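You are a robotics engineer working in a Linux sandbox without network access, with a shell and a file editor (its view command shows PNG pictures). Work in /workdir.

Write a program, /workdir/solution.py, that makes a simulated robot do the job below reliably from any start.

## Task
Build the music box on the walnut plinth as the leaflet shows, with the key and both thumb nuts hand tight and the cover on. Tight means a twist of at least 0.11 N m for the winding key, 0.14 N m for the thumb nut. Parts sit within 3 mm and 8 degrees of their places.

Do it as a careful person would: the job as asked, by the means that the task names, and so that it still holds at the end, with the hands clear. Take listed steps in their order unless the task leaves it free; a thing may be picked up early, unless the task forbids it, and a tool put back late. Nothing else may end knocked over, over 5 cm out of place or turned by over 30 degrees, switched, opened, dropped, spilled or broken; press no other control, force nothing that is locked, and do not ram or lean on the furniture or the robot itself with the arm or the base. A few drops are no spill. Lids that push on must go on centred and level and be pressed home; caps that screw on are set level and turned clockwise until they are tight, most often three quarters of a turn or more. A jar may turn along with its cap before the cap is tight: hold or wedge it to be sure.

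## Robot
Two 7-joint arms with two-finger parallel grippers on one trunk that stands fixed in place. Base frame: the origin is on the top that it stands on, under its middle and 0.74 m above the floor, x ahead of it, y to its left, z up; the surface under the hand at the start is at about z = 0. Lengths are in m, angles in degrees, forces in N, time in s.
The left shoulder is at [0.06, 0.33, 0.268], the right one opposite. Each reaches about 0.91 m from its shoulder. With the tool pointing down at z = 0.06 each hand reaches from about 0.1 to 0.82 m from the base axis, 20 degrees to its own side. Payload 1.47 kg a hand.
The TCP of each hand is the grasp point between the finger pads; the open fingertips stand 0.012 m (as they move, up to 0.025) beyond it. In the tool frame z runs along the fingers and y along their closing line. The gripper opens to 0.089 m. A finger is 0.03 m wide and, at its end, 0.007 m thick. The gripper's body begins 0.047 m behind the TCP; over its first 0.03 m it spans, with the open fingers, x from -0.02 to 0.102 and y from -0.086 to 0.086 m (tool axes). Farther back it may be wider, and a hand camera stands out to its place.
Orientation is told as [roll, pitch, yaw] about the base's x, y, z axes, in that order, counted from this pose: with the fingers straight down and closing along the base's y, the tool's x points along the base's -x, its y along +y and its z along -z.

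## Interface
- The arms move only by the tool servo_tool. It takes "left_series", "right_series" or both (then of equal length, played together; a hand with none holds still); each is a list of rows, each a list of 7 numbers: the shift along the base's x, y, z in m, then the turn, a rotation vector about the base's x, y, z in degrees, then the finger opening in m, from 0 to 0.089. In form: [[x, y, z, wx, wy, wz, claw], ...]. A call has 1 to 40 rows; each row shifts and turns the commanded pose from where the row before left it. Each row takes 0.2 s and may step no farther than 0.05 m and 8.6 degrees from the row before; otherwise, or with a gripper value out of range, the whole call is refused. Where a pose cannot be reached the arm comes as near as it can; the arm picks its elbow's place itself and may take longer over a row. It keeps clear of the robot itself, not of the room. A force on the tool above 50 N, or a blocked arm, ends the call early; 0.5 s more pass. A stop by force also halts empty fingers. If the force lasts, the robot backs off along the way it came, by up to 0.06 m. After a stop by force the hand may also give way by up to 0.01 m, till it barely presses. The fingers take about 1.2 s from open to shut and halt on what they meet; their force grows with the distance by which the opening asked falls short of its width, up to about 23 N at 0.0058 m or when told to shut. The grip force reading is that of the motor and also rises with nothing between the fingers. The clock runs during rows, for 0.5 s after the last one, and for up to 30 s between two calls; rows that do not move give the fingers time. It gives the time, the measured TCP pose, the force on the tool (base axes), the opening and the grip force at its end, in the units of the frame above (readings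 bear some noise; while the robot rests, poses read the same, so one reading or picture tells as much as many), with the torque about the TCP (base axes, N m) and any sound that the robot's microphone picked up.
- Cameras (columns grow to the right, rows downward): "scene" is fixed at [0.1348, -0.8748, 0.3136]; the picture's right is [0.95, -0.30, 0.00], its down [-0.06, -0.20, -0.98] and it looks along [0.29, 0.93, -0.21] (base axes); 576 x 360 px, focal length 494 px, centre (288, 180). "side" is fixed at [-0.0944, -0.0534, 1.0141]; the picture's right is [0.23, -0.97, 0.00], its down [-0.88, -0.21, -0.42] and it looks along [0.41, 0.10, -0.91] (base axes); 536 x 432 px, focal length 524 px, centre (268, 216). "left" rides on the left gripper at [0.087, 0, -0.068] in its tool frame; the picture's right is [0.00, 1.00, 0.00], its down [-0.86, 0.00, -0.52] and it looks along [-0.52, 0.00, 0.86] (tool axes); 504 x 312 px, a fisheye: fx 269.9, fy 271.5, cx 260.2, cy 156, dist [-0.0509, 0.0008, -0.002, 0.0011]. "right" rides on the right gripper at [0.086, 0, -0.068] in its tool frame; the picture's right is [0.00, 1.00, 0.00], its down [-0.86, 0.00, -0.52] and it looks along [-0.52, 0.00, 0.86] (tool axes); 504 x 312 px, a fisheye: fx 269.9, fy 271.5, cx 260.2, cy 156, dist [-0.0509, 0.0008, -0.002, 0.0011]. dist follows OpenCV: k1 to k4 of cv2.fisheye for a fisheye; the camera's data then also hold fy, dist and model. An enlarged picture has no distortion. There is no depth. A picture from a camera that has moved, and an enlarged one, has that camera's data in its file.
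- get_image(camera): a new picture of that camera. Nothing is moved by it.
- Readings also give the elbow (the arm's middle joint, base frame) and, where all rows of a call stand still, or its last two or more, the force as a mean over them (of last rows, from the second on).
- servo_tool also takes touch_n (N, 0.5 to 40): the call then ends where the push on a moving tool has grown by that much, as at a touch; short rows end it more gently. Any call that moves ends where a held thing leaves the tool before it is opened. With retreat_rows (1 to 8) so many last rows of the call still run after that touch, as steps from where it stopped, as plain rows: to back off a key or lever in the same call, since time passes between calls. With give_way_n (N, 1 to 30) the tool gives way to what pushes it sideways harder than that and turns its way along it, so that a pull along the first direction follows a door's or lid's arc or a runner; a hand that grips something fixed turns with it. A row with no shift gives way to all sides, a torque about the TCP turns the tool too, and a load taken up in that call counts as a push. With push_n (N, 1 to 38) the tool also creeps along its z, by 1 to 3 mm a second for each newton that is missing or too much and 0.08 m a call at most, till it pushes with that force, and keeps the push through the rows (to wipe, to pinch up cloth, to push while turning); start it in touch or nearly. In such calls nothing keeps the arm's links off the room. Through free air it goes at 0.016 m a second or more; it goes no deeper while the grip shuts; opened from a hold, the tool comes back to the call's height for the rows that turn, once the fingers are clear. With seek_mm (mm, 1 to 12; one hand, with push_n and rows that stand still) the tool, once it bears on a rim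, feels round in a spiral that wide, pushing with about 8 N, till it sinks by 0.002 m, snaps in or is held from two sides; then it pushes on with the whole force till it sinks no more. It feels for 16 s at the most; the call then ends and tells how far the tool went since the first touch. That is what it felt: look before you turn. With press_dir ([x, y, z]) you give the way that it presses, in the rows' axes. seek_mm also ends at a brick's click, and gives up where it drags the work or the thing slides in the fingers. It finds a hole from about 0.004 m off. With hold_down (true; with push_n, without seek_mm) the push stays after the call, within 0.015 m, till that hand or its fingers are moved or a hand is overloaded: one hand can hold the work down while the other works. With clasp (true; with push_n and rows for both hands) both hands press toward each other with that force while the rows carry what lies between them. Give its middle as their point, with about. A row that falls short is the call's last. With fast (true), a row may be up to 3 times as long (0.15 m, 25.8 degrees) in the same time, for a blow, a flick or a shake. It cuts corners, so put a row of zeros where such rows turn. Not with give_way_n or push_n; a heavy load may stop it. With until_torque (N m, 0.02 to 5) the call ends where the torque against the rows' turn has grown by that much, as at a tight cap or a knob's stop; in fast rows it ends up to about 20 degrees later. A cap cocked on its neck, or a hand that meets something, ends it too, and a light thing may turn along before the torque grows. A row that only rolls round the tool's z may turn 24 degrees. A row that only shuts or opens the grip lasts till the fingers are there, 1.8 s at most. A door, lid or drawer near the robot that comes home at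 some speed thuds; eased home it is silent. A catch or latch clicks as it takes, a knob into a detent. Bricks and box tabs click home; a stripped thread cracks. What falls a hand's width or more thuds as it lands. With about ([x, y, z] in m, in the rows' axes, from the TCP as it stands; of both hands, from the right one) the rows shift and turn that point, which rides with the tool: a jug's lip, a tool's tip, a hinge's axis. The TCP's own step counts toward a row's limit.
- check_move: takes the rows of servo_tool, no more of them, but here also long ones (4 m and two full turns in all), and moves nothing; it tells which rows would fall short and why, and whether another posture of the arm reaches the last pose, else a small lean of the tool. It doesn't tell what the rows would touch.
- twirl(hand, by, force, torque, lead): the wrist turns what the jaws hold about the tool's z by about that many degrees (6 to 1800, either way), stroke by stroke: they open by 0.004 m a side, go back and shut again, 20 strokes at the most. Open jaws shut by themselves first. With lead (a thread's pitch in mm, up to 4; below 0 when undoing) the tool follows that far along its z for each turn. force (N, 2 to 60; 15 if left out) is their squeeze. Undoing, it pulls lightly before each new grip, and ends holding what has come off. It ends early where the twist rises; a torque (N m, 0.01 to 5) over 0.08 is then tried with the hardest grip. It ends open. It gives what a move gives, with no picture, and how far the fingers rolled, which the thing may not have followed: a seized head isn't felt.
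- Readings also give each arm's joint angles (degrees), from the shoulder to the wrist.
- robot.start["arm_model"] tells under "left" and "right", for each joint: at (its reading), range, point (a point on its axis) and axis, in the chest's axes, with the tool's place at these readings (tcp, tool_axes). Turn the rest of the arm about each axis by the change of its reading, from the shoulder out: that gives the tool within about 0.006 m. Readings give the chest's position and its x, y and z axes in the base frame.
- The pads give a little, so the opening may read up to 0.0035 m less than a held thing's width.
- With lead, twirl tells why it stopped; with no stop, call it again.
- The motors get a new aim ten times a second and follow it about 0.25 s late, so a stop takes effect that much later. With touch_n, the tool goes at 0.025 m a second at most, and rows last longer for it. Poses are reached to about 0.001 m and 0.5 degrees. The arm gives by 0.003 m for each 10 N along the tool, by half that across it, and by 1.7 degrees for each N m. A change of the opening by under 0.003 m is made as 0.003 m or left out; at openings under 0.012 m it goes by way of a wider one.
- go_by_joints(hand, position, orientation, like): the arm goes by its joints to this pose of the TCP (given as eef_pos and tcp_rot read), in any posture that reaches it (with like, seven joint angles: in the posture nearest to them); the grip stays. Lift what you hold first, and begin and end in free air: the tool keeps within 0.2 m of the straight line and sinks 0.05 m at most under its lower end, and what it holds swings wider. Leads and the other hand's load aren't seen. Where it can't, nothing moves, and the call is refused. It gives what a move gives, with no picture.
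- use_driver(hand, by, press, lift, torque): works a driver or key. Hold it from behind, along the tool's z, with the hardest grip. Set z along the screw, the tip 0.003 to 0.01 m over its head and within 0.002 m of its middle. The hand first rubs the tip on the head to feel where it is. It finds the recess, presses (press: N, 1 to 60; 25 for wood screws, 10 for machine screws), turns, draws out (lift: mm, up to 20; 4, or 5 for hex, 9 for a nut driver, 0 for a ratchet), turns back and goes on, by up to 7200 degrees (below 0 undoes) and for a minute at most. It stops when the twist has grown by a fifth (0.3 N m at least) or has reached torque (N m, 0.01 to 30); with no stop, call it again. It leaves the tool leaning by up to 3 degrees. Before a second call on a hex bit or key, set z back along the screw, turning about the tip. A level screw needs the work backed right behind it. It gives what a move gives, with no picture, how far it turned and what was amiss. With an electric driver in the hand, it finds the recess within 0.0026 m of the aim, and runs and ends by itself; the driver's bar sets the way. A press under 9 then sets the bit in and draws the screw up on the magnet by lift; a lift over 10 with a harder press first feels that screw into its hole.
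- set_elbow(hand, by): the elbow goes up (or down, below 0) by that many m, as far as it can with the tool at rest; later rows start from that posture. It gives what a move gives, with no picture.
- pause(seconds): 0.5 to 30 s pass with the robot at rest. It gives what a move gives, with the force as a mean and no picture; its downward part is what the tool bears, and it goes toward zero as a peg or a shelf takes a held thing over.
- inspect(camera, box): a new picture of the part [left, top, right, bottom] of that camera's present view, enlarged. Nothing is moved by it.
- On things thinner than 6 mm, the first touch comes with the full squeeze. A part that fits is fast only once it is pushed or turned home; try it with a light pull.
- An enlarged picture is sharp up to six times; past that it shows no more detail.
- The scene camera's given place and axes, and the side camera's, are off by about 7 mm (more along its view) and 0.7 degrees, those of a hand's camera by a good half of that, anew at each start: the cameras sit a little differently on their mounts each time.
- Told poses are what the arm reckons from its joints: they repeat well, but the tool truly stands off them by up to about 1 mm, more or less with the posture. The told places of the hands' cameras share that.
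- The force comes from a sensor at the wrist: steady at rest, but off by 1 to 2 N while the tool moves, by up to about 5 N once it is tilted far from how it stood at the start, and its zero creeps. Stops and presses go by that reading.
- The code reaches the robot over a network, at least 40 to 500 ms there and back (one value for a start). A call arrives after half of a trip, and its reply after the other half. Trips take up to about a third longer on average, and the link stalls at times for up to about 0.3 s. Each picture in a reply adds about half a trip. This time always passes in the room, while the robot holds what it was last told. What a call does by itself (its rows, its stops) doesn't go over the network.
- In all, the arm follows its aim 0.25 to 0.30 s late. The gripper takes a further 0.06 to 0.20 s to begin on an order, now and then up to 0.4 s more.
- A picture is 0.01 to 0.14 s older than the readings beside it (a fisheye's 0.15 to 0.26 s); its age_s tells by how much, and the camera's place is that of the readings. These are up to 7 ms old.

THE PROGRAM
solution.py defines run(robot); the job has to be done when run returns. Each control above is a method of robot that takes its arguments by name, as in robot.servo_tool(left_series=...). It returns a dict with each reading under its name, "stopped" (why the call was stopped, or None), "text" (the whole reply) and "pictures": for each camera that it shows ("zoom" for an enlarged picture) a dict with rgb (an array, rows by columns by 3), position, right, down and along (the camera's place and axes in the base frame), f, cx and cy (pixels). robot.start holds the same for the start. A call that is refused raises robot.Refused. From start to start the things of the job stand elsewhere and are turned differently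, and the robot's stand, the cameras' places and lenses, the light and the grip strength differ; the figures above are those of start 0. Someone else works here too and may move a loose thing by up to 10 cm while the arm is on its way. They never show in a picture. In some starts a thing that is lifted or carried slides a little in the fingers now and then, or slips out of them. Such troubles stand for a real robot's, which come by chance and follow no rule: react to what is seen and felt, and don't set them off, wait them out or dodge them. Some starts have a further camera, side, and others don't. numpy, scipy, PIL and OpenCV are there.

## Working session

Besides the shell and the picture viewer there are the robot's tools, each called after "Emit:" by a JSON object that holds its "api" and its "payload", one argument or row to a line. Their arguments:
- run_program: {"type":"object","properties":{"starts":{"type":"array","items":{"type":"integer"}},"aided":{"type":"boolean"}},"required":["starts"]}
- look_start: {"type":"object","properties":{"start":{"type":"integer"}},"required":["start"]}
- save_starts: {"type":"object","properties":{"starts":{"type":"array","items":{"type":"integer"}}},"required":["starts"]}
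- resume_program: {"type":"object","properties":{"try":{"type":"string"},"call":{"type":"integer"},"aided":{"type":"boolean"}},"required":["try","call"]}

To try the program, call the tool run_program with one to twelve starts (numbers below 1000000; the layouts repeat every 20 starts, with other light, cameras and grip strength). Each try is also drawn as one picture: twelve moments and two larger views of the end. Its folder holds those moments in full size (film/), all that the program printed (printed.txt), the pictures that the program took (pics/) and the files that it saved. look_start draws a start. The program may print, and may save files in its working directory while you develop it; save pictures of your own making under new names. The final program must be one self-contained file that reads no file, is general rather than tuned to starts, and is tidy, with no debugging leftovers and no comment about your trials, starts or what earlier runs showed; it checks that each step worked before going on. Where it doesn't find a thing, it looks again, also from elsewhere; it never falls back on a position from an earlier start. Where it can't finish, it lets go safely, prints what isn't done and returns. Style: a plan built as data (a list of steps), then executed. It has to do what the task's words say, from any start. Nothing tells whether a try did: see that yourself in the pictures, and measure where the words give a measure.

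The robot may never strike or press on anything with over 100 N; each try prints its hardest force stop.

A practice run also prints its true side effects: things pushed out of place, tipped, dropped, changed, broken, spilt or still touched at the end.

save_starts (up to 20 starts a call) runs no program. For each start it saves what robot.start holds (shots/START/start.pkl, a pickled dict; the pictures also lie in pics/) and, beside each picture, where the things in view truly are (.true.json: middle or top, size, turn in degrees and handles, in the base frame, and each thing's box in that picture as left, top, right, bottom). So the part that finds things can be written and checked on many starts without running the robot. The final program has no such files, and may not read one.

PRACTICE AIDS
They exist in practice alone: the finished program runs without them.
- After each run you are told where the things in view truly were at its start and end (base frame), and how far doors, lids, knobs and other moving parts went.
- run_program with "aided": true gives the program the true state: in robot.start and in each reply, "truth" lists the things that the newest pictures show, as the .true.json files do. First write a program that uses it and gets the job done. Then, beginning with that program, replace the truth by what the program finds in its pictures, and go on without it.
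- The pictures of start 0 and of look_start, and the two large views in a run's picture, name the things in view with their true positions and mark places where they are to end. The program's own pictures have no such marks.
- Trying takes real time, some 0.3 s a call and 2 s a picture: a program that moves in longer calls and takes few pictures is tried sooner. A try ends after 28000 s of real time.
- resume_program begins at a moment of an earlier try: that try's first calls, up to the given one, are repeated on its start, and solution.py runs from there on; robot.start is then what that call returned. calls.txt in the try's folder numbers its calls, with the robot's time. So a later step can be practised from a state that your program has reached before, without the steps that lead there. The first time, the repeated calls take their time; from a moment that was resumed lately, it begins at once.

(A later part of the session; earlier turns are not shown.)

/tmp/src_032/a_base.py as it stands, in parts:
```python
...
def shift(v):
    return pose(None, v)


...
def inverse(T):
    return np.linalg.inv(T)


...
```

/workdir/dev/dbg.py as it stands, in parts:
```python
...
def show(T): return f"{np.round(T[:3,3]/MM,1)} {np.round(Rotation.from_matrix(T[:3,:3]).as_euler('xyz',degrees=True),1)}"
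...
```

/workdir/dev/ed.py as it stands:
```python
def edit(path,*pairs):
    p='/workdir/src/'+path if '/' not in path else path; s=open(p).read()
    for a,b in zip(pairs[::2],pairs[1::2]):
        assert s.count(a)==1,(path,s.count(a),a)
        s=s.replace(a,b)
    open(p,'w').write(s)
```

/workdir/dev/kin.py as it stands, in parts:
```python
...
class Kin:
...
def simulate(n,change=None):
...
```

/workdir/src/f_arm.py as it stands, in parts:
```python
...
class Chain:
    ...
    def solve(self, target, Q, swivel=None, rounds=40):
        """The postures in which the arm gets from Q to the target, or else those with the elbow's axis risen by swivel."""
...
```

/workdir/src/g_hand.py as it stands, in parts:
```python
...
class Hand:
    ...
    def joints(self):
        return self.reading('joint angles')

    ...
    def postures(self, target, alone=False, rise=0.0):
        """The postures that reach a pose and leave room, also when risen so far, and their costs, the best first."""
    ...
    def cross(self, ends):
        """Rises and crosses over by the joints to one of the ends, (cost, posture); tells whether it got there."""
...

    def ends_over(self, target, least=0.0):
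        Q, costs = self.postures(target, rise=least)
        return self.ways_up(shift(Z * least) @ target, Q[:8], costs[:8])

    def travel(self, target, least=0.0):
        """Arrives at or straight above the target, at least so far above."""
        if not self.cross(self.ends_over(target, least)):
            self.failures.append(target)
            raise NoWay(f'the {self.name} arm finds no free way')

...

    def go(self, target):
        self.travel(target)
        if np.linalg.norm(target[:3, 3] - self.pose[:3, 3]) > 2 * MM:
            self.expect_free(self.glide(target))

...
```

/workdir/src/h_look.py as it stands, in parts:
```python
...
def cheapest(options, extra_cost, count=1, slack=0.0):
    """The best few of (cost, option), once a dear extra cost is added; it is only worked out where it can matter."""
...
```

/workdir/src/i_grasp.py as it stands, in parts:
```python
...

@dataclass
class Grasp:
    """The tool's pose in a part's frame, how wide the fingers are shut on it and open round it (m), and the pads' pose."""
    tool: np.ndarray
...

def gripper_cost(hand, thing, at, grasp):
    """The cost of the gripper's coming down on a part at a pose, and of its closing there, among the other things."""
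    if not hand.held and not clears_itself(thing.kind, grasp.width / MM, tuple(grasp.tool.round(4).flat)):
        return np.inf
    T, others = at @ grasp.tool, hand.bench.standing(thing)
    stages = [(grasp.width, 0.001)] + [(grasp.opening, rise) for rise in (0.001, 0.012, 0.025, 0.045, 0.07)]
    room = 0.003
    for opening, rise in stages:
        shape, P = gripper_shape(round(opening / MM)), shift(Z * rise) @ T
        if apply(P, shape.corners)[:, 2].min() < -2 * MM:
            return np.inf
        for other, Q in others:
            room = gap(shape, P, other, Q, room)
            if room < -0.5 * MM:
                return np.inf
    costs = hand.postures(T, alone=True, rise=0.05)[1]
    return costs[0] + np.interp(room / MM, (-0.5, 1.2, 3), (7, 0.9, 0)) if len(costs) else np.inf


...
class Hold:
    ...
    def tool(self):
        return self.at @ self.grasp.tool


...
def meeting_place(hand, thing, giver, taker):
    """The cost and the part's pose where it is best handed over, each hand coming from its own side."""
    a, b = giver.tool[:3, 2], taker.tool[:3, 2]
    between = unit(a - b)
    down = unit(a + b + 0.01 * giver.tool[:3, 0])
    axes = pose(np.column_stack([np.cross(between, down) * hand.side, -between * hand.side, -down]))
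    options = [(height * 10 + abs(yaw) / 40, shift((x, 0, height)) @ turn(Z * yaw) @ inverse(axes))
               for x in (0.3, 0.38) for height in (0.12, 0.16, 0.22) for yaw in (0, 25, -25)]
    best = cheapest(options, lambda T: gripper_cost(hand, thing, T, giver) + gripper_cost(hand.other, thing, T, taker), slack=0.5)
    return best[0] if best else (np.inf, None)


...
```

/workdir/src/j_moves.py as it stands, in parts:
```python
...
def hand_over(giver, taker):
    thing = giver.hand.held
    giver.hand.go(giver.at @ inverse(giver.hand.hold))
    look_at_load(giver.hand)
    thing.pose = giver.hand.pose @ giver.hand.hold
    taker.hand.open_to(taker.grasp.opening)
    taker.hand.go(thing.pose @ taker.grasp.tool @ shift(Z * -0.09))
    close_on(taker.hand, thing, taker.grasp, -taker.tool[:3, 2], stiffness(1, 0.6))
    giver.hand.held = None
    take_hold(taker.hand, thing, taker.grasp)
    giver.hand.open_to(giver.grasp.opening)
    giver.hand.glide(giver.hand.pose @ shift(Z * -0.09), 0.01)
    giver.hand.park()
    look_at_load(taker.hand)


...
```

```bash
cd /workdir && cat src/b_shape.py src/d_fit.py
```

```text
# ---------------------------------------------------------------------------
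# Shapes: unions of convex solids, given in mm
# ---------------------------------------------------------------------------

class Solid:
    """A convex solid lofted through rings of corners. Round ones show no edges along their side."""

    def __init__(self, rings, stuff, round_sides=False):
        self.rings, self.stuff, self.round_sides = np.array(rings, float) * MM, stuff, round_sides
        rings, after = self.rings, np.roll(self.rings, -1, 1)
        middle = rings.mean((0, 1))
        sides = unit(np.cross(after[1:] - rings[:-1], rings[1:] - after[:-1]))
        sides *= np.sign(((rings[1:] + rings[:-1] - 2 * middle) * sides).sum(-1, keepdims=True))
        cap = unit(np.cross(rings[0], after[0]).sum(0))
        cap *= np.sign(cap @ (rings[-1].mean(0) - middle))
        ends = np.broadcast_to(cap, (1,) + sides.shape[1:])
        self.faces = np.concatenate([-ends, sides, ends])
        self.normals = np.vstack([-cap, cap, sides.reshape(-1, 3)])
        self.offsets = (self.normals * np.vstack([rings[0, 0], rings[-1, 0], rings[1:].reshape(-1, 3)])).sum(1)

    def edges(self):
        """Start, end, the normals of the two faces that meet there, and whether it is a crease."""
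        rings, sides = self.rings, self.faces[1:-1]
        hoops = (rings, np.roll(rings, -1, 1), self.faces[:-1], self.faces[1:])
        seams = (rings[:-1], rings[1:], np.roll(sides, 1, 1), sides)
        a, b, n1, n2 = (np.vstack([h.reshape(-1, 3), s.reshape(-1, 3)]) for h, s in zip(hoops, seams))
        crease = (n1 * n2).sum(1) < 0.85
        crease[rings.size // 3:] &= not self.round_sides
        return a, b, n1, n2, crease


def circle(radius, z, at=(0, 0), corners=32):
    a = np.linspace(0, 2 * np.pi, corners, endpoint=False)
    return np.column_stack([at[0] + radius * np.cos(a), at[1] + radius * np.sin(a), np.full(corners, z)])


def lathe(profile, stuff, at=(0, 0), axes=(0, 1, 2)):
    """A turned solid from (radius, height) pairs; axes puts its own x, y, z in another order."""
    return Solid([circle(r, z, at)[:, axes] for r, z in profile], stuff, True)


def prism(outline, span, stuff, axes=(0, 1, 2), round_sides=False):
    return Solid([np.array([(u, v, w) for u, v in outline])[:, axes] for w in span], stuff, round_sides)


def block(xs, ys, zs, stuff):
    return prism([(xs[0], ys[0]), (xs[1], ys[0]), (xs[1], ys[1]), (xs[0], ys[1])], zs, stuff)


def oblong(x, y, radius, z):
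    """A ring of corners round a rectangle of these half sizes, with rounded corners."""
    return [(sx * (x - radius) + radius * np.cos(a), sy * (y - radius) + radius * np.sin(a), z)
            for k, (sx, sy) in enumerate(((1, 1), (-1, 1), (-1, -1), (1, -1)))
            for a in np.radians(90 * k + np.array([0, 30, 60, 90]))]


def pillow(x, y, zs, radius, stuff):
    """A block with all its edges rounded."""
    a = np.radians([5, 35, 62, 90])
    steps = list(zip(radius * (1 - np.sin(a)), radius * (1 - np.cos(a))))
    levels = [(inset, zs[0] + rise) for inset, rise in steps] + [(inset, zs[1] - rise) for inset, rise in steps[::-1]]
    return Solid([oblong(x - inset, y - inset, radius - inset, z) for inset, z in levels], stuff, True)


def hole(radius, z, at=(0, 0), facing=1):
    """The rim of a hole in a face that looks up (1) or down (-1)."""
    return circle(radius, z, at, 24) * MM, facing * Z


class Hull:
    """The faces of several convex solids."""

    def __init__(self, solids):
        self.normals = np.vstack([s.normals for s in solids])
        self.offsets = np.concatenate([s.offsets for s in solids])
        self.firsts = np.cumsum([0] + [len(s.offsets) for s in solids[:-1]])

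    def distance(self, points):
        """About how far the points are from the solids; below 0 inside them."""
        return np.maximum.reduceat(points @ self.normals.T - self.offsets, self.firsts, axis=1).min(1)

    def hides(self, points, eye, grown=-0.2 * MM):
        """Whether a solid lies between each point and the eye."""
        near = (points @ self.normals.T - (self.offsets + grown)).astype(np.float32)
        far = (eye @ self.normals.T - (self.offsets + grown)).astype(np.float32)
        with np.errstate(divide='ignore', invalid='ignore'):
            t = near / (near - far)
        enter = np.maximum.reduceat(np.where(near > 0, np.where(far > 0, 2, t), 0), self.firsts, axis=1)
        leave = np.minimum.reduceat(np.where(far > 0, t, 1), self.firsts, axis=1)
        return (enter < leave).any(1)


class Shape:
    """Solids and rims, with points strewn along their edges. Its grain tells how coarsely it is matched to pictures."""

    def __init__(self, solids, rims=(), spacing=1.0, grain=1):
        self.solids, self.rims, self.grain = solids, rims, grain
        self.hull, self.opaque = Hull(solids), Hull([s for s in solids if s.stuff != 'clear'])
        self.corners = np.vstack([s.rings.reshape(-1, 3) for s in solids])
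        self.middle = (self.corners.min(0) + self.corners.max(0)) / 2
        self.radius = np.linalg.norm(self.corners - self.middle, axis=1).max()
        a, b, n1, n2, crease = self.edges()
        length = np.linalg.norm(b - a, axis=1)
        counts = np.maximum(1, np.round(length / (spacing * MM))).astype(int)
        self.edge_of = k = np.repeat(np.arange(len(a)), counts)
        self.share = np.concatenate([(np.arange(n) + 0.5) / n for n in counts])
        self.points = a[k] + (b - a)[k] * self.share[:, None]
        self.tangents, self.n1, self.n2, self.crease = unit(b - a)[k], n1[k], n2[k], crease[k]
        self.weights = np.minimum(1, (length / counts)[k] / (spacing * MM))
        behind, before, beside = (self.hull.distance(self.points + 0.1 * MM * d) < 0
                                  for d in (self.n1 - self.n2, self.n2 - self.n1, self.n1 + self.n2))
        self.seam = (behind | before) & ~beside & ((self.n1 * self.n2).sum(1) < 0.3)
        frame = np.vstack([self.corners, self.points])
        self.frame = frame[np.unique(np.round(frame / (2 * MM)), axis=0, return_index=True)[1]]

    def inner_points(self):
        """Points strewn through the solids of each stuff, and the solids of other stuff that may hide them."""
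        random, strewn = np.random.default_rng(0), {}
        solids = [s for s in self.solids if s.stuff != 'clear']
        sizes = np.array([np.prod(np.sort(np.ptp(s.rings, axis=(0, 1)))[1:]) for s in solids])
        for s, size in zip(solids, sizes):
            points = random.uniform(s.rings.min((0, 1)), s.rings.max((0, 1)), (4000, 3))
            depth = -Hull([s]).distance(points)
            strewn.setdefault(s.stuff, []).extend(points[depth > 0.16 * depth.max()][:max(4, int(60 * size / sizes.sum()))])
        return [(stuff, np.array(points), [s for s in solids if s.stuff != stuff]) for stuff, points in strewn.items()]

    def bodies(self, eye):
        """Each stuff with its inner points that no other stuff hides from an eye."""
        for stuff, points, others in self.inner_points:
            yield stuff, points[~Hull(others).hides(points, eye)] if others else points

    def edges(self):
        parts = [s.edges() for s in self.solids]
        for rim, normals in self.rims:
            normals = np.broadcast_to(normals, rim.shape)
            parts.append((rim, np.roll(rim, -1, 0), normals, normals, np.ones(len(rim), bool)))
        return (np.concatenate(c) for c in zip(*parts))

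    def visible(self, eye):
        """Indices of the edge points that an eye at this place sees as creases or as the outline."""
        rays = eye - self.points
        a, b = (rays * self.n1).sum(1) > 0, (rays * self.n2).sum(1) > 0
        seen = np.flatnonzero(np.where(self.crease, a | b, a != b) & ~self.seam)
        return seen[~self.opaque.hides(self.points[seen], eye)]


def joined(pieces):
    """One shape made of several (shape, pose)."""
    solids = [Solid(apply(T, s.rings) / MM, s.stuff, s.round_sides) for shape, T in pieces for s in shape.solids]
    return Shape(solids, [(apply(T, rim), normals @ T[:3, :3].T) for shape, T in pieces for rim, normals in shape.rims], 1.5)


def gap(a, A, b, B, far=0.03):
    """The room between two shapes at these poses, up to far; below 0 where they cut into each other."""
    room = far
    if np.linalg.norm(apply(A, a.middle) - apply(B, b.middle)) > a.radius + b.radius + far:
        return room
    for one, other, T in ((a, b, inverse(B) @ A), (b, a, inverse(A) @ B)):
        points = apply(T, one.frame)
        points = points[((points > other.corners.min(0) - room) & (points < other.corners.max(0) + room)).all(1)]
        if len(points):
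            room = min(room, other.hull.distance(points).min())
    return room


# ---------------------------------------------------------------------------
# Pictures, and fitting shapes to their edges
# ---------------------------------------------------------------------------

class View:
    """An undistorted picture, the camera's pose and colour cast, and the things (shape, pose) that block its sight."""

    def __init__(self, picture, camera, cast, blockers):
        self.rgb, self.f = picture['rgb'], picture['f']
        self.centre = np.array([picture['cx'], picture['cy']]) - 0.5
        self.size = np.array(self.rgb.shape[1::-1])
        self.camera, self.blockers = camera, list(blockers)
        r, g, b = cv2.split(np.log(self.rgb.astype(np.float32) + 12))
        self.tones = cv2.merge([0.3 * r + 0.55 * g + 0.15 * b, 1.6 * (r - g), 1.1 * (g - b)]) - np.float32(cast)
        self.blurred = {}

    @property
    def eye(self):
        return self.camera[:3, 3]

    def project(self, points):
        c = (points - self.eye) @ self.camera[:3, :3]
        depth = np.maximum(c[..., 2], 1e-3)
        return self.centre + self.f * c[..., :2] / depth[..., None], depth

    def rays(self, uv):
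        c = (np.asarray(uv, float) - self.centre) / self.f
        return np.concatenate([c, np.ones_like(c[..., :1])], -1) @ self.camera[:3, :3].T

    def on_level(self, uv, z):
        rays = self.rays(uv)
        return self.eye + rays * ((z - self.eye[2]) / np.minimum(rays[..., 2:], -1e-3))

    def inside(self, uv, margin=3):
        return ((uv > margin) & (uv < self.size - 1 - margin)).all(-1)

    def unblocked(self, points, others=()):
        free = np.ones(len(points), bool)
        for shape, T in itertools.chain(self.blockers, others):
            if free.any():
                back = inverse(T)
                free[free] = ~shape.opaque.hides(apply(back, points[free]), apply(back, self.eye), 0.3 * MM)
        return free

    def smooth(self, sigma):
        sigma = round(2 * sigma) / 2
        if sigma not in self.blurred:
            self.blurred[sigma] = cv2.GaussianBlur(self.tones, (0, 0), sigma)
        return self.blurred[sigma]


def sample(image, uv):
    return cv2.remap(image, uv.astype(np.float32), None, cv2.INTER_LINEAR, borderMode=cv2.BORDER_REPLICATE)


class Edges:
    """The picture's edges found across each visible edge point of a shape, within reach (m) of it."""

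    def __init__(self, view, shape, T, reach, others=(), most=500):
        index = shape.visible(apply(inverse(T), view.eye))
        inside = view.inside(view.project(apply(T, shape.points[index]))[0])
        index = index[inside][::1 + inside.sum() // most]
        unblocked = view.unblocked(apply(T, shape.points[index]), others)
        self.share = inside.mean() * unblocked.mean() if len(index) else 0.0
        index = index[unblocked]
        points = apply(T, shape.points[index])
        uv, depth = view.project(points)
        along = view.project(points + 1e-4 * shape.tangents[index] @ T[:3, :3].T)[0] - uv
        foreshortened = np.linalg.norm(along, axis=1) * depth / (1e-4 * view.f)
        self.view, self.index, self.points, self.uv = view, index, points, uv
        self.weights = shape.weights[index] * np.minimum(1, foreshortened)
        along = unit(along)
        self.across = along[:, ::-1] * (1, -1)
        self.pixel = depth / view.f
        if not len(index):
            self.offsets = self.strength = np.zeros((0, 1))
            self.gradient, self.step = np.zeros((0, 3)), 1
            return
        c = (uv - view.centre) / view.f
        self.gradient = np.column_stack([self.across, -(self.across * c).sum(1)]) @ view.camera[:3, :3].T
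        self.step = step = max(1.0, reach / np.median(self.pixel) / 9)
        half = int(np.clip(reach / np.median(self.pixel) / step, 4, 9)) + 2
        ticks = np.arange(-half, half + 1) * step
        line = uv[:, None] + ticks[:, None] * self.across[:, None]
        image = view.smooth(max(1.0, 0.7 * step))
        left, mid, right = (sample(image, line + s * step * along[:, None]) for s in (-1.5, 0, 1.5))
        profile = (left + mid + right) / 3
        rise = np.linalg.norm(profile[:, 2:] - profile[:, :-2], axis=-1)
        aslant = np.linalg.norm(right - left, axis=-1)[:, 2:-2] / 1.5
        before, here, after = rise[:, :-2], rise[:, 1:-1], rise[:, 2:]
        peak = (here > before) & (here >= after) & view.inside(line[:, 2:-2], 1)
        nudge = 0.5 * (before - after) / np.minimum(before - 2 * here + after, -1e-9)
        self.offsets = (ticks[2:-2] + step * np.where(peak, nudge, 0)) * self.pixel[:, None]
        self.strength = peak * here ** 2 / (here ** 2 + 0.05 ** 2) * np.exp(-(aslant / (0.45 * here + 1e-6)) ** 2)

    def jacobian(self, about):
        """How the points move across their edges with a shift and a turn (rad) about a point."""
        return np.hstack([self.gradient, np.cross(self.points - about, self.gradient)])

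    def match(self, moved, sigma):
        """The likeliest offset of each edge, once the points have moved so far, and the trust in it."""
        sigma = np.maximum(sigma, 0.6 * self.pixel)[:, None]
        w = self.strength * np.exp(-0.5 * ((self.offsets - moved[:, None]) / sigma) ** 2)
        total = w.sum(1)
        return (w * self.offsets).sum(1) / (total + 1e-9), self.weights * total / (total + 0.25)

    def support(self, grain):
        sigma = grain * np.maximum(0.3 * MM, 0.8 * self.pixel)[:, None]
        return (self.strength * np.exp(-0.5 * (self.offsets / sigma) ** 2)).max(1)


def twist(step, about):
    return shift(step[:3]) @ turn(np.degrees(step[3:]), about)


def stiffness(shifts, turns, axes=np.eye(3)):
    """A prior on a pose from its spreads (mm, degrees) along and about the given axes."""
    spread = np.concatenate([np.broadcast_to(shifts, 3) * MM, np.radians(np.broadcast_to(turns, 3))])
    rotate = np.kron(np.eye(2), axes)
    return rotate @ np.diag(spread ** -2.0) @ rotate.T


EDGE_NOISE = 0.8 * MM


def best_step(found, jacobians, prior, drift, reach):
    """The change of some unknowns that brings the edge points nearest to the edges found."""
    step = np.zeros(len(prior))
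    for sigma in reach * np.array([0.6, 0.5, 0.4, 0.3, 0.25, 0.2, 0.2]):
        H, g = prior.copy(), -prior @ drift
        for edges, J in zip(found, jacobians):
            target, trust = edges.match(J @ step, sigma)
            trust = trust / EDGE_NOISE ** 2
            H += J.T @ (J * trust[:, None])
            g += J.T @ (target * trust)
        step = np.linalg.solve(H, g)
    return step


def fit(shape, T, views, reaches, prior, others=()):
    """Moves a shape from pose T onto the edges in the views, looking so many mm to each side in turn."""
    anchor = T
    for reach in np.array(reaches) * MM * shape.grain:
        about = apply(T, shape.middle)
        found = [Edges(view, shape, T, reach, others) for view in views]
        step = best_step(found, [edges.jacobian(about) for edges in found], prior, offset(anchor, T, shape.middle), reach)
        T = twist(step, about) @ T
    return T


def fit_camera(sights, others):
    """Moves a camera on its mount, and some shapes, until all its views agree; tells the move in the camera's axes.

    A sight is a shape, its pose, the prior on that and the views that show it."""
    shapes, poses, priors, views = map(list, zip(*sights))
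    prior, moved = linalg.block_diag(stiffness(3, 0.5), *priors), np.eye(4)
    for reach in np.array((6, 4, 3, 2, 1.5, 1, 1)) * MM:
        found, jacobians, middles = [], [], [apply(T, shape.middle) for shape, T in zip(shapes, poses)]
        for k, (shape, T) in enumerate(zip(shapes, poses)):
            for view in views[k]:
                found.append(Edges(view, shape, T, reach, [other for other in others if other[0] is not shape]))
                J = np.zeros((len(found[-1].points), len(prior)))
                J[:, :6] = -found[-1].jacobian(view.eye) @ np.kron(np.eye(2), view.camera[:3, :3])
                J[:, 6 * k + 6:6 * k + 12] = found[-1].jacobian(middles[k])
                jacobians.append(J)
        drift = np.pad(offset(np.eye(4), moved, np.zeros(3)), (0, len(prior) - 6))
        steps = best_step(found, jacobians, prior, drift, reach).reshape(-1, 6)
        poses = [twist(step, middle) @ T for step, middle, T in zip(steps[1:], middles, poses)]
        moved = moved @ twist(steps[0], np.zeros(3))
        for view in set().union(*views):
            view.camera = view.camera @ twist(steps[0], np.zeros(3))
    return moved


def edge_score(shape, T, views, others=()):
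    """The share of the shape's visible edges that the views bear out."""
    found = [Edges(v, shape, T, 0.9 * MM * shape.grain ** 2, others) for v in views]
    total = sum(e.weights.sum() for e in found)
    return sum(e.support(shape.grain) @ e.weights for e in found) / (total + 5)


def in_sight(shape, T, views, others=()):
    """How much of a shape's outline the views could show, added up."""
    return sum(Edges(v, shape, T, MM, others, 100).share for v in views)


def offset(A, B, point):
    """The shift of a point of a thing, and the thing's turn (rad), from pose A to pose B."""
    return np.concatenate([apply(B, point) - apply(A, point), np.radians(turn_between(A, B))])
```

```bash
cd /workdir && cat src/e_find.py
```

```text
# ---------------------------------------------------------------------------
# Searching views from above for a kind of thing
# ---------------------------------------------------------------------------

# The range of each stuff's red-over-green and green-over-blue tones, counted from those of the grey fingers.
STUFFS = {'brass': ((-0.2, 1.5), (0.39, 3)), 'steel': ((-0.25, 0.03), (-0.2, 0.05)), 'blue': ((-2, -0.14), (-2, -0.16)),
          'walnut': ((0.15, 1), (-0.05, 0.13)), 'board': ((0.08, 0.18), (0.17, 0.28)), 'paper': ((-0.06, 0.06), (-0.03, 0.06))}
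SLANTS = 8


def likeness(tones, stuff):
    """How well the tones suit a stuff, from 0 to 1; glare may be any metal."""
    low, high = np.array(STUFFS[stuff], np.float32).T
    beyond = np.maximum(low - tones[..., 1:], tones[..., 1:] - high).max(-1)
    glare = np.clip((tones[..., 0] - 5.35) * 5, 0, 0.7) * (stuff in ('brass', 'steel'))
    return np.maximum(np.clip(1 - beyond / 0.1, 0, 1), glare)


def stuff_score(shape, T, views, others=()):
    """How well the views' colours suit what the shape is made of."""
    votes = {}
    for view in views:
        for stuff, points in shape.bodies(apply(inverse(T), view.eye)):
            points = apply(T, points)
            uv = view.project(points)[0]
            uv = uv[view.inside(uv) & view.unblocked(points, others)]
            if len(uv):
                votes.setdefault(stuff, []).extend(likeness(sample(view.smooth(1), uv[None]), stuff)[0])
    return sum(np.mean(v) * len(v) ** 0.5 for v in votes.values()) / (sum(len(v) ** 0.5 for v in votes.values()) + 0.1)


class Chart:
    """The edges, by their slant, and the colours of some views, carried onto level planes at any height."""

    def __init__(self, views, grain=1):
        self.cell, self.storey = 2 * MM * grain, 4 * MM * grain
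        self.views, self.sheets, self.layers = views, [self.sheet(view) for view in views], {}
        self.low = np.min([low for low, _ in self.sheets], 0)
        self.size = np.max([np.int_((low - self.low) / self.cell) + channels[0].shape for low, channels in self.sheets], 0)

    def sheet(self, view):
        """A view as if it looked straight down on the table: its corner, and its channels with what is seen last."""
        outline = view.on_level(view.size * np.array([(0, 0), (0, 1), (1, 0), (1, 1)]), 0)[:, :2]
        low, high = np.maximum(outline.min(0), view.eye[:2] - 0.4), np.minimum(outline.max(0), view.eye[:2] + 0.4)
        xs, ys = np.meshgrid(*(np.arange(a, b, self.cell / 2) for a, b in zip(low, high)), indexing='ij')
        ground = np.stack([xs, ys, 0 * xs], -1)
        uv = view.project(ground)[0]
        tones = sample(view.smooth(np.clip(0.3 * self.cell * view.f / view.eye[2], 1, 4)), uv)
        seen = view.inside(uv[::6, ::6], 4)
        seen[seen] = view.unblocked(ground[::6, ::6][seen])
        seen = np.kron(ndimage.binary_erosion(seen, border_value=1), np.ones((6, 6), np.float32))[:len(xs), :xs.shape[1]]
        gx, gy = np.gradient(tones, axis=(0, 1))
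        double = ((gx + 1j * gy) ** 2).sum(-1)
        strength = np.abs(double) / (np.abs(double) + 0.02 ** 2)
        channels = []
        for slant in np.arange(SLANTS) * 2 * np.pi / SLANTS:
            response = np.float32(strength * np.maximum(0, np.cos(np.angle(double) - slant)) ** 2)
            response = cv2.GaussianBlur(response, (0, 0), 1)
            channels.append(1.5 * (response - cv2.blur(response, (21, 21))))
        channels += [likeness(tones, stuff) for stuff in STUFFS] + [1]
        return low, [np.float32(c * seen)[::2, ::2] for c in channels]

    def layer(self, height, channel):
        if (height, channel) not in self.layers:
            total = np.zeros(self.size, np.float32)
            for view, (low, channels) in zip(self.views, self.sheets):
                scale = view.eye[2] / max(0.03, view.eye[2] - height * self.storey)
                x, y = (view.eye[:2] + scale * (self.low - view.eye[:2]) - low) / self.cell
                total += cv2.warpAffine(channels[channel], np.array([(scale, 0, y), (0, scale, x)]), tuple(self.size[::-1]),
                                        flags=cv2.INTER_LINEAR | cv2.WARP_INVERSE_MAP)
            self.layers[height, channel] = total if channel == -1 else np.int16(200 * total / np.maximum(self.layer(height, -1), 0.9))
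        return self.layers[height, channel]

    def mean(self, points, channels):
        """For each cell, the mean of what the channels show at the points, were they counted from that cell."""
        total = np.zeros(self.size, np.int16)
        cells = np.round(points / (self.cell, self.cell, self.storey)).astype(int)
        for (i, j, height), channel in zip(cells.tolist(), channels):
            n, m = self.size - (abs(i), abs(j))
            if n > 0 and m > 0:
                total[max(0, -i):, max(0, -j):][:n, :m] += self.layer(height, channel)[max(0, i):, max(0, j):][:n, :m]
        return total / np.float32(200 * max(1, len(points)))

    def guesses(self, kind, count, likelihood):
        """The likeliest poses at which a kind's outline and colours fit."""
        best, which, poses = np.full(self.size, -1, np.float32), np.zeros(self.size, int), []
        for rest in kind.rests:
            points, tangents, body, stuffs, halo = template(kind, rest)
            upright = kind.axis is not None and abs(rest[2, :3] @ kind.axis) > 0.99
            around = int(np.clip(np.pi * kind.shape.radius / self.cell, 24, 240))
            for yaw, floor in itertools.product(np.arange(0, 360 / (kind.folds if upright else 1), 360 / around), kind.floors):
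                T = shift(Z * floor * MM) @ turn(Z * yaw)
                slants = np.round((np.arctan2(tangents[:, 1], tangents[:, 0]) + np.radians(yaw + 90)) * SLANTS / np.pi).astype(int)
                standing_out = self.mean(apply(T, body), stuffs) * (1 - 0.7 * self.mean(apply(T, halo), [max(stuffs, key=stuffs.count)] * len(halo)))
                score = self.mean(apply(T, points), slants % SLANTS) * (0.2 + standing_out)
                which[score > best] = len(poses)
                best = np.maximum(best, score)
                poses.append(T @ rest)
        peaks = np.argwhere(best == ndimage.maximum_filter(best, 5))
        found = [(best[i, j], shift((*(self.low + self.cell * np.array([i, j])), 0)) @ poses[which[i, j]])
                 for i, j in peaks[np.argsort(-best[tuple(peaks.T)])[:10 * count]]]
        return [T for _, T in sorted(found, key=lambda f: -f[0] * likelihood(f[1]))[:count]]


def template(kind, rest):
    """A resting thing seen from above: edge points and their directions, inner points and their channels, and points round it."""
    shape, eye = kind.shape, apply(inverse(rest), 2 * Z)
    index = shape.visible(eye)
    tangents = shape.tangents[index] @ rest[:3, :3].T
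    length = np.cumsum(shape.weights[index] * np.linalg.norm(tangents[:, :2], axis=1) ** 2)
    chosen = np.searchsorted(length, np.linspace(0, length[-1], 90, endpoint=False))
    inner = [(point, SLANTS + list(STUFFS).index(stuff)) for stuff, points in shape.bodies(eye) for point in points]
    body, channels = zip(*inner[::1 + len(inner) // 25])
    corners = apply(rest, shape.corners)
    outline = cv2.convexHull(np.float32((corners[:, None, :2] + circle(6, 0, corners=8)[:, :2] * MM).reshape(-1, 2)))[:, 0]
    along = np.cumsum(np.linalg.norm(outline - np.roll(outline, 1, 0), axis=1))
    halo = [np.interp(np.arange(16) * along[-1] / 16, along, c, period=along[-1]) for c in outline.T]
    halo = np.column_stack(halo + [np.full(16, corners[:, 2].min())])
    return apply(rest, shape.points[index[chosen]]), tangents[chosen], apply(rest, body), channels, halo


def merit(shape, T, views, others):
    """How well the views bear out a shape at a pose, by edges and by colours; 0 where it would float or lie in a thing."""
    body = apply(T, np.vstack([points for _, points, _ in shape.inner_points]))
    buried = np.any([other.hull.distance(apply(inverse(P), body)) < 0 for other, P in others] + [body[:, 2] < -2 * MM], 0)
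    afloat = apply(T, shape.corners)[:, 2].min() > 0.025 and all(gap(shape, T, other, P) > 9 * MM for other, P in others)
    if buried.mean() > 0.3 or afloat:
        return 0.0
    return (edge_score(shape, T, views, others) * (0.25 + 0.75 * stuff_score(shape, T, views, others))
            * min(1.0, 2 * in_sight(shape, T, views, others)))


def leeway(kind):
    """The prior on a roughly known pose."""
    return stiffness(5, 8) if kind.grips else stiffness((5 * kind.shape.grain, 5 * kind.shape.grain, 0.1), (0.01, 0.01, 6))


def refined(kind, starts, views, others):
    """(merit, pose) of a kind of thing, fitted to the views from each of the starting poses, the best first."""
    shape, found = kind.shape, []
    for T in starts:
        middle = apply(T, shape.middle)
        near = [v for v in views if v.inside(v.project(middle)[0], -v.f * shape.radius / v.eye[2])]
        T = fit(shape, T, near, (6, 4, 3, 2, 1.5, 1, 0.7), leeway(kind), others)
        found.append((merit(shape, T, near, others), T))
    return sorted(found, key=lambda f: -f[0])


def turned_right(kind, T, views, others):
    """The merit and the pose of whichever of a pose's lookalikes fits best."""
    return refined(kind, [T @ lookalike for lookalike in kind.lookalikes], views, others)[0]
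```

```bash
cd /workdir && sleep 500; cat /tmp/kinA.txt /tmp/kinB.txt
```

```text
0 121s bedp:l0l0(0s) barr:r0r0(24s) key:l6r0*(30s) cyli:r0r0(0s) gove:r0r0(13s) comb:r0r0(1s) nut:r8r8(7s) nut:r15r15(12s) cove:r0r0(2s)
     mounting the winding key: left room -12
3 139s bedp:r0r0(1s) barr:r0r0(33s) key:r0r0(0s) cyli:l0l0(23s) gove:r15r15(17s) comb:r15r15(10s) nut:r8r8(5s) nut:r23r23(18s) cove:r0r0(0s)
7 141s bedp:l0l0(0s) barr:l8l8(15s) key:r7l0*(45s) cyli:r0l0*(31s) gove:l8l8(4s) comb:r0r0(1s) nut:r15r15(11s) nut:r15r15(7s) cove:r0r0(0s)
9 139s bedp:l0l0(1s) barr:r8r8(34s) key:r0l0*(38s) cyli:r0r0(1s) gove:l8l8(3s) comb:r0r0(2s) nut:r23r23(20s) nut:r23r23(13s) cove:r0r0(0s)
     tightening the winding key: left room -4
11 80s bedp:r0r0(0s) barr:l15l15(16s) key:l0r0*(12s) cyli:l0l0(12s) gove:l8l8(3s) comb:r0r0(2s) nut:r0r0(1s) nut:r15r15(10s) cove:r0r0(0s)
1 120s bedp:l0l0(0s) barr:l23l22(29s) key:r15l0*(34s) cyli:r0r0(1s) gove:l8l8(3s) comb:r0r0(1s) nut:r8r8(6s) nut:r8r8(15s) cove:r0r0(1s)
2 159s bedp:l0l0(1s) barr:r0r0(33s) key:r1l0*(59s) cyli:r17r8(3s) gove:r0r0(13s) comb:r0r0(1s) nut:r0r0(3s) nut:r15r15(16s) cove:r0r0(0s)
4 110s bedp:l0l0(0s) barr:r0r0(21s) key:r8l0*(25s) cyli:r0r0(1s) gove:r0r0(11s) comb:r0r0(1s) nut:r0r0(9s) nut:r15r15(9s) cove:r0r0(2s)
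     tightening the winding key: left room -0
12 155s bedp:l0l0(1s) barr:r8r8(54s) key:r0l0*(28s) cyli:r0r0(0s) gove:r0r0(11s) comb:r0r0(1s) nut:r8r8(5s) nut:r15r15(18s) cove:r0r0(2s)
13 146s bedp:l0l0(11s) barr:l8l8(27s) key:r1l0*(14s) cyli:l0l15(3s) gove:NONE(40s) gove:r0r0(3s) comb:r0r0(0s) nut:r8r8(3s) nut:r8r8(4s) cove:r0r0(0s) cove:r0r0(0s)
     While mounting the governor: the governor has to be taken from another place.
     While mounting the cover: the right arm finds no free way.
16 195s bedp:l0l0(1s) barr:r8r8(48s) key:r0l0*(28s) cyli:l0l0(15s) gove:NONE(8s) gove:l0r0*(16s) comb:r0r0(3s) nut:r8r8(16s) nut:r23r23(22s) cove:r0r0(0s)
     While mounting the governor: the governor has to be taken from another place.
8 130s bedp:l0l0(1s) barr:l23l23(27s) key:l17r0*(34s) cyli:r0r0(0s) gove:r0r0(9s) comb:r0r0(1s) nut:r15r15(16s) nut:r15r15(9s) cove:r0r0(2s)
     mounting the winding key: left room -12
10 103s bedp:l0l0(1s) barr:l23l23(19s) key:r1l0*(27s) cyli:r15r0(1s) gove:r0r0(6s) comb:r0r0(1s) nut:r15r15(9s) nut:r15r15(10s) cove:r0r0(0s)
14 114s bedp:l0l0(0s) barr:r0r0(29s) key:r15l0*(33s) cyli:r0r0(0s) gove:l8l8(2s) comb:r0r0(1s) nut:r0r0(7s) nut:r15r15(9s) cove:r0r0(2s)
15 97s bedp:l0l0(0s) barr:l0l0(3s) key:l0r0*(35s) cyli:r15r0(4s) gove:l23l23(4s) comb:r0r0(1s) nut:r0r0(10s) nut:r15r15(9s) cove:r0r0(0s)
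17 115s bedp:l0l0(0s) barr:l15l15(21s) key:r18l0*(37s) cyli:r8r8(3s) gove:l23l23(4s) comb:r0r0(1s) nut:r0r0(2s) nut:r15r15(13s) cove:r0r0(0s)
```

```bash
cd /workdir && sleep 120; tail -n 3 /tmp/kinA.txt /tmp/kinB.txt; cat > dev/x17.py <<'EOF'
__name__='x'; exec(open('/workdir/dev/kin.py').read())
import traceback
def why(self,Q,whole=False):
    chain, other, bench = self.chain, self.other.chain, self.bench
    balls, radius, link = chain.balls(Q), chain.ball_radius, chain.ball_link
    x, y, z = balls.transpose(2, 0, 1)
    shunned = radius + 0.012 * (link == 0)
    own = np.linalg.norm(balls[:, :, None] - balls[:, None, link < 3], axis=-1) - shunned[link < 3]
    others = np.linalg.norm(balls[:, :, None] - other.balls(self.other.joints[None]), axis=-1) - shunned
    waived = np.outer(link == 6, other.ball_link == 6) * (not whole)
    D=dict(wall=bench.sides[1] - y, right=y - bench.sides[0], trunk=np.hypot(x + 0.2 * z - 0.01, y) - 0.055, other=(others + waived).min(2), own=own.min(2) + (link < 5), table=z+(link==6))
    r=[(round(float((v[0]-radius)[link>0].min())*1e3),k,int(link[link>0][np.argmin((v[0]-radius)[link>0])])) for k,v in D.items()]
    return sorted(r)[:2]
_set=Kin.set
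def set_(s,h,q):
    n=len(s.warn); _set(s,h,q)
    if len(s.warn)>n: sys.stdout.write(f"{s.warn[-1]} {why(h,q[None])} q {np.round(q)} {show(h.pose)} {[f.name for f in traceback.extract_stack()][4:-4]}\n")
Kin.set=set_
_mp=make_plan
def make_plan(): return _mp()[:10]
for n in map(int,sys.argv[1:]): simulate(n)
EOF
export OMP_NUM_THREADS=1; python3 dev/x17.py 0 9 > /tmp/a.txt 2>&1 & python3 dev/x17.py 8 4 > /tmp/b.txt 2>&1; wait; cat /tmp/a.txt /tmp/b.txt
```

```text
==> /tmp/kinA.txt <==
5 102s bedp:l0l0(0s) barr:l0l0(1s) key:r1l0*(29s) cyli:r0r0(2s) gove:r15r15(31s) comb:r0r0(0s) nut:r15r15(10s) nut:r8r8(3s) cove:r0r0(0s)
6 86s bedp:l0l0(1s) barr:l15l15(15s) key:l17r0*(16s) cyli:r0r0(0s) gove:r0r0(13s) comb:r0r0(1s) nut:r15r15(3s) nut:r15r15(10s) cove:r0r0(0s)
     mounting the winding key: left room -20

==> /tmp/kinB.txt <==
     While mounting the winding key: neither hand can take the winding key.
     While mounting the winding key: neither hand can take the winding key.
     FAILED mounting the winding key
mounting the winding key: left room -12 [(-12, 'wall', 3), (97, 'own', 5)] q [  30.  -33.   -8.  166.   73.   49. -120.] [300.    4.6 144.7] [180.  -56.1 -90. ] ['fetch', 'hand_over', 'glide', 'play']
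0 69s bedp:l0l0(0s) barr:r0r0(24s) key:l6r0*(31s)
     mounting the winding key: left room -12
tightening the winding key: left room -4 [(-4, 'trunk', 3), (179, 'wall', 1)] q [-44. -72.  85. 132.  74.  82.  66.] [308.6  -3.9  85.6] [-180.    -0.  -118.1] ['wind', 'roll', 'play']
tightening the winding key: left room -4 [(-4, 'trunk', 3), (179, 'wall', 1)] q [-44. -73.  86. 133.  74.  81.  66.] [308.6  -3.9  85.6] [180.    0.   61.9] ['wind', 'glide', 'play']
tightening the winding key: left room -4 [(-4, 'trunk', 3), (179, 'wall', 1)] q [-44. -73.  86. 133.  74.  81.  66.] [308.6  -3.9  82.6] [180.   -0.   61.9] ['open_to', 'play']
9 93s bedp:l0l0(1s) barr:r8r8(39s) key:r0l0*(40s)
     tightening the winding key: left room -4
mounting the winding key: left room -12 [(-12, 'wall', 3), (94, 'own', 5)] q [  29.  -33.   -7.  167.   69.   47. -118.] [300.   18.8 126.6] [-180.   -52.4  -90. ] ['fetch', 'hand_over', 'glide', 'play']
8 82s bedp:l0l0(1s) barr:l23l23(29s) key:l17r0*(37s)
     mounting the winding key: left room -12
tightening the winding key: left room -0 [(0, 'trunk', 2), (69, 'wall', 1)] q [132.  59. -91. 133.  66.  70.  64.] [337.8  20.5  86. ] [180.    0.   62.2] ['wind', 'glide', 'play']
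tightening the winding key: left room -0 [(0, 'trunk', 2), (69, 'wall', 1)] q [132.  59. -91. 133.  66.  70.  64.] [337.8  20.6  83. ] [180.   -0.   62.2] ['open_to', 'play']
4 64s bedp:l0l0(0s) barr:r0r0(23s) key:r8l0*(26s)
     tightening the winding key: left room -0
```

```bash
cd /workdir && tail -n 12 /tmp/kinB.txt | cut -c1-200; grep -n "rise" src/*.py | cut -c1-170; grep -n "postures(" src/*.py dev/dbg.py dev/kin.py| cut -c1-170
```

```text
15 97s bedp:l0l0(0s) barr:l0l0(3s) key:l0r0*(35s) cyli:r15r0(4s) gove:l23l23(4s) comb:r0r0(1s) nut:r0r0(10s) nut:r15r15(9s) cove:r0r0(0s)
17 115s bedp:l0l0(0s) barr:l15l15(21s) key:r18l0*(37s) cyli:r8r8(3s) gove:l23l23(4s) comb:r0r0(1s) nut:r0r0(2s) nut:r15r15(13s) cove:r0r0(0s)
18 83s bedp:l0l0(0s) barr:r0r0(28s) key:r0r0(4s) cyli:r15r0(6s) gove:l15l15(3s) comb:r0r0(1s) nut:r8r8(4s) nut:r8r8(8s) cove:r0r0(0s)
19 46s bedp:l0l0(0s) barr:l8l8(8s) key:NONE(3s) key:NONE(3s) key:NONE(3s) key:NONE(3s) key:NONE(2s) key:NONE(2s) key:NONE(2s)
     While mounting the winding key: neither hand can take the winding key.
     While mounting the winding key: neither hand can take the winding key.
     While mounting the winding key: neither hand can take the winding key.
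     While mounting the winding key: neither hand can take the winding key.
     While mounting the winding key: neither hand can take the winding key.
     While mounting the winding key: neither hand can take the winding key.
     While mounting the winding key: neither hand can take the winding key.
     FAILED mounting the winding key
src/b_shape.py:63:    levels = [(inset, zs[0] + rise) for inset, rise in steps] + [(inset, zs[1] - rise) for inset, rise in steps[::-1]]
src/d_fit.py:90:        rise = np.linalg.norm(profile[:, 2:] - profile[:, :-2], axis=-1)
src/d_fit.py:92:        before, here, after = rise[:, :-2], rise[:, 1:-1], rise[:, 2:]
src/f_arm.py:63:        """The postures in which the arm gets from Q to the target, or else those with the elbow's axis risen by swivel."""
src/g_hand.py:209:    def postures(self, target, alone=False, rise=0.0):
src/g_hand.py:210:        """The postures that reach a pose and leave room, also when risen so far, and their costs, the best first."""
src/g_hand.py:218:        if rise:
src/g_hand.py:219:            above, reached = self.chain.solve(shift(Z * rise) @ target, Q)
src/g_hand.py:221:            cost += np.maximum(0, np.abs(above - Q).max(1) / (250 * rise) - 1)
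src/g_hand.py:235:        """(cost, posture) that the arm can rise to from a pose in these postures. A load is best kept low."""
src/g_hand.py:257:        """The posture to rise to and those to pass from there to one of the ends, directly or else by a waypoint."""
src/g_hand.py:279:            rise = np.diff(self.chain.tools(np.array([self.joints, postures[0]]))[:, 2, 3]).item()
src/g_hand.py:280:            if rise > 2 * MM:
src/g_hand.py:281:                self.expect_free(self.glide(shift(Z * rise) @ self.pose))
src/g_hand.py:293:        Q, costs = self.postures(target, rise=least)
src/i_grasp.py:56:    stages = [(grasp.width, 0.001)] + [(grasp.opening, rise) for rise in (0.001, 0.012, 0.025, 0.045, 0.07)]
src/i_grasp.py:58:    for opening, rise in stages:
src/i_grasp.py:59:        shape, P = gripper_shape(round(opening / MM)), shift(Z * rise) @ T
src/i_grasp.py:66:    costs = hand.postures(T, alone=True, rise=0.05)[1]
src/j_moves.py:114:def line_up(hand, host, seat, rise):
src/j_moves.py:120:    for height in (max(rise, height_over(hand, host, seat)), rise):
src/j_moves.py:122:    hand.settle(shift(Z * rise) @ target, middle)
src/f_arm.py:90:    def postures(self, target):
src/g_hand.py:209:    def postures(self, target, alone=False, rise=0.0):
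src/g_hand.py:211:        Q = self.chain.postures(target)
src/g_hand.py:293:        Q, costs = self.postures(target, rise=least)
src/h_look.py:30:    Q, costs = hand.postures(T)
src/i_grasp.py:66:    costs = hand.postures(T, alone=True, rise=0.05)[1]
```

```bash
cd /workdir && python3 - <<'EOF'
exec(open('/workdir/dev/ed.py').read())
edit('g_hand.py', '''    def postures(self, target, alone=False, rise=0.0):
        """The postures that reach a pose and leave room, also when risen so far, and their costs, the best first."""
''','''    def postures(self, target, alone=False, onward=0 * Z):
        """The postures that reach a pose and leave room, also once shifted onward, and their costs, the best first."""
''','''        if rise:
            above, reached = self.chain.solve(shift(Z * rise) @ target, Q)
            room = np.minimum(room, self.room(above, False, alone)) * reached
            cost += np.maximum(0, np.abs(above - Q).max(1) / (250 * rise) - 1)
''','''        if onward.any():
            beyond, reached = self.chain.solve(shift(onward) @ target, Q)
            room = np.minimum(room, self.room(beyond, False, alone)) * reached
            cost += np.maximum(0, np.abs(beyond - Q).max(1) / (250 * np.linalg.norm(onward)) - 1)
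''','''    def ends_over(self, target, least=0.0):
        Q, costs = self.postures(target, rise=least)
''','''    def ends_over(self, target, least=0.0, onward=0):
        Q, costs = self.postures(target, onward=Z * least + onward)
''','''    def travel(self, target, least=0.0):
        """Arrives at or straight above the target, at least so far above."""
        if not self.cross(self.ends_over(target, least)):
''','''    def travel(self, target, least=0.0, onward=0):
        """Arrives at or straight above the target, at least so far above, in a posture that can shift onward from it."""
        if not self.cross(self.ends_over(target, least, onward)):
''','''    def go(self, target):
        self.travel(target)
''','''    def go(self, target, onward):
        self.travel(target, onward=onward)
''')
edit('i_grasp.py','''def gripper_cost(hand, thing, at, grasp):
    """The cost of the gripper's coming down on a part at a pose, and of its closing there, among the other things."""
''','''def gripper_cost(hand, thing, at, grasp, meeting=False):
    """The cost of the gripper's coming down on a part at a pose, and of its closing there, among the other things."""
''','''    costs = hand.postures(T, alone=True, rise=0.05)[1]
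''','''    costs = hand.postures(T, alone=True, onward=-STAND_OFF * T[:3, 2] if meeting else 0.05 * Z)[1]
''','''    best = cheapest(options, lambda T: gripper_cost(hand, thing, T, giver) + gripper_cost(hand.other, thing, T, taker), slack=0.5)
''','''    sides = ((hand, giver), (hand.other, taker))
    best = cheapest(options, lambda T: sum(gripper_cost(who, thing, T, grasp, True) for who, grasp in sides), slack=0.5)
''','''@dataclass
class Grasp:
''','''STAND_OFF = 0.09    # how far back each hand is before and after a part passes between them


@dataclass
class Grasp:
''')
edit('j_moves.py','''    giver.hand.go(giver.at @ inverse(giver.hand.hold))
''','''    giver.hand.go(giver.at @ inverse(giver.hand.hold), -STAND_OFF * giver.tool[:3, 2])
''','''    taker.hand.go(thing.pose @ taker.grasp.tool @ shift(Z * -0.09))
''','''    taker.hand.go(thing.pose @ taker.grasp.tool @ shift(Z * -STAND_OFF), STAND_OFF * taker.tool[:3, 2])
''','''giver.hand.pose @ shift(Z * -0.09), 0.01)''','''giver.hand.pose @ shift(Z * -STAND_OFF), 0.01)''')
EOF
export OMP_NUM_THREADS=1; python3 dev/x17.py 0 6 2 7 > /tmp/a.txt 2>&1 & python3 dev/x17.py 8 11 15 17 > /tmp/b.txt 2>&1; wait; cat /tmp/a.txt /tmp/b.txt
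```

```text
tightening the winding key: left room -19 [(-19, 'trunk', 2), (178, 'own', 5)] q [-49. -71.  85. 134.  73.  80.  66.] [341.8  36.5  85.6] [-180.     0.  -110.6] ['wind', 'roll', 'play']
tightening the winding key: left room -20 [(-20, 'trunk', 2), (178, 'own', 5)] q [-50. -71.  85. 135.  73.  80.  66.] [341.8  36.5  85.6] [180.    0.   69.4] ['wind', 'glide', 'play']
tightening the winding key: left room -20 [(-20, 'trunk', 2), (178, 'own', 5)] q [-50. -71.  85. 135.  73.  80.  66.] [341.8  36.5  82.6] [180.   -0.   69.4] ['open_to', 'play']
tightening the winding key: left room -13 [(-13, 'trunk', 2), (181, 'wall', 1)] q [-49. -69.  78. 132.  67.  85.  67.] [341.8  36.5  82.6] [180.   -0.   69.4] ['back_off', 'glide', 'play']
0 69s bedp:l0l0(0s) barr:r0r0(24s) key:r8l0*(31s)
     tightening the winding key: left room -13
     tightening the winding key: left room -19
     tightening the winding key: left room -20
6 42s bedp:l0l0(0s) barr:l15l15(14s) key:l17r0*(16s)
2 109s bedp:l0l0(1s) barr:r0r0(35s) key:r1l0*(59s)
7 74s bedp:l0l0(0s) barr:l8l8(15s) key:r7l0*(45s)
8 80s bedp:l0l0(1s) barr:l23l23(29s) key:l17r0*(36s)
11 40s bedp:r0r0(0s) barr:l15l15(16s) key:l0r0*(12s)
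15 48s bedp:l0l0(0s) barr:l0l0(2s) key:l0r0*(33s)
17 73s bedp:l0l0(0s) barr:l15l15(21s) key:r18l0*(37s)
```

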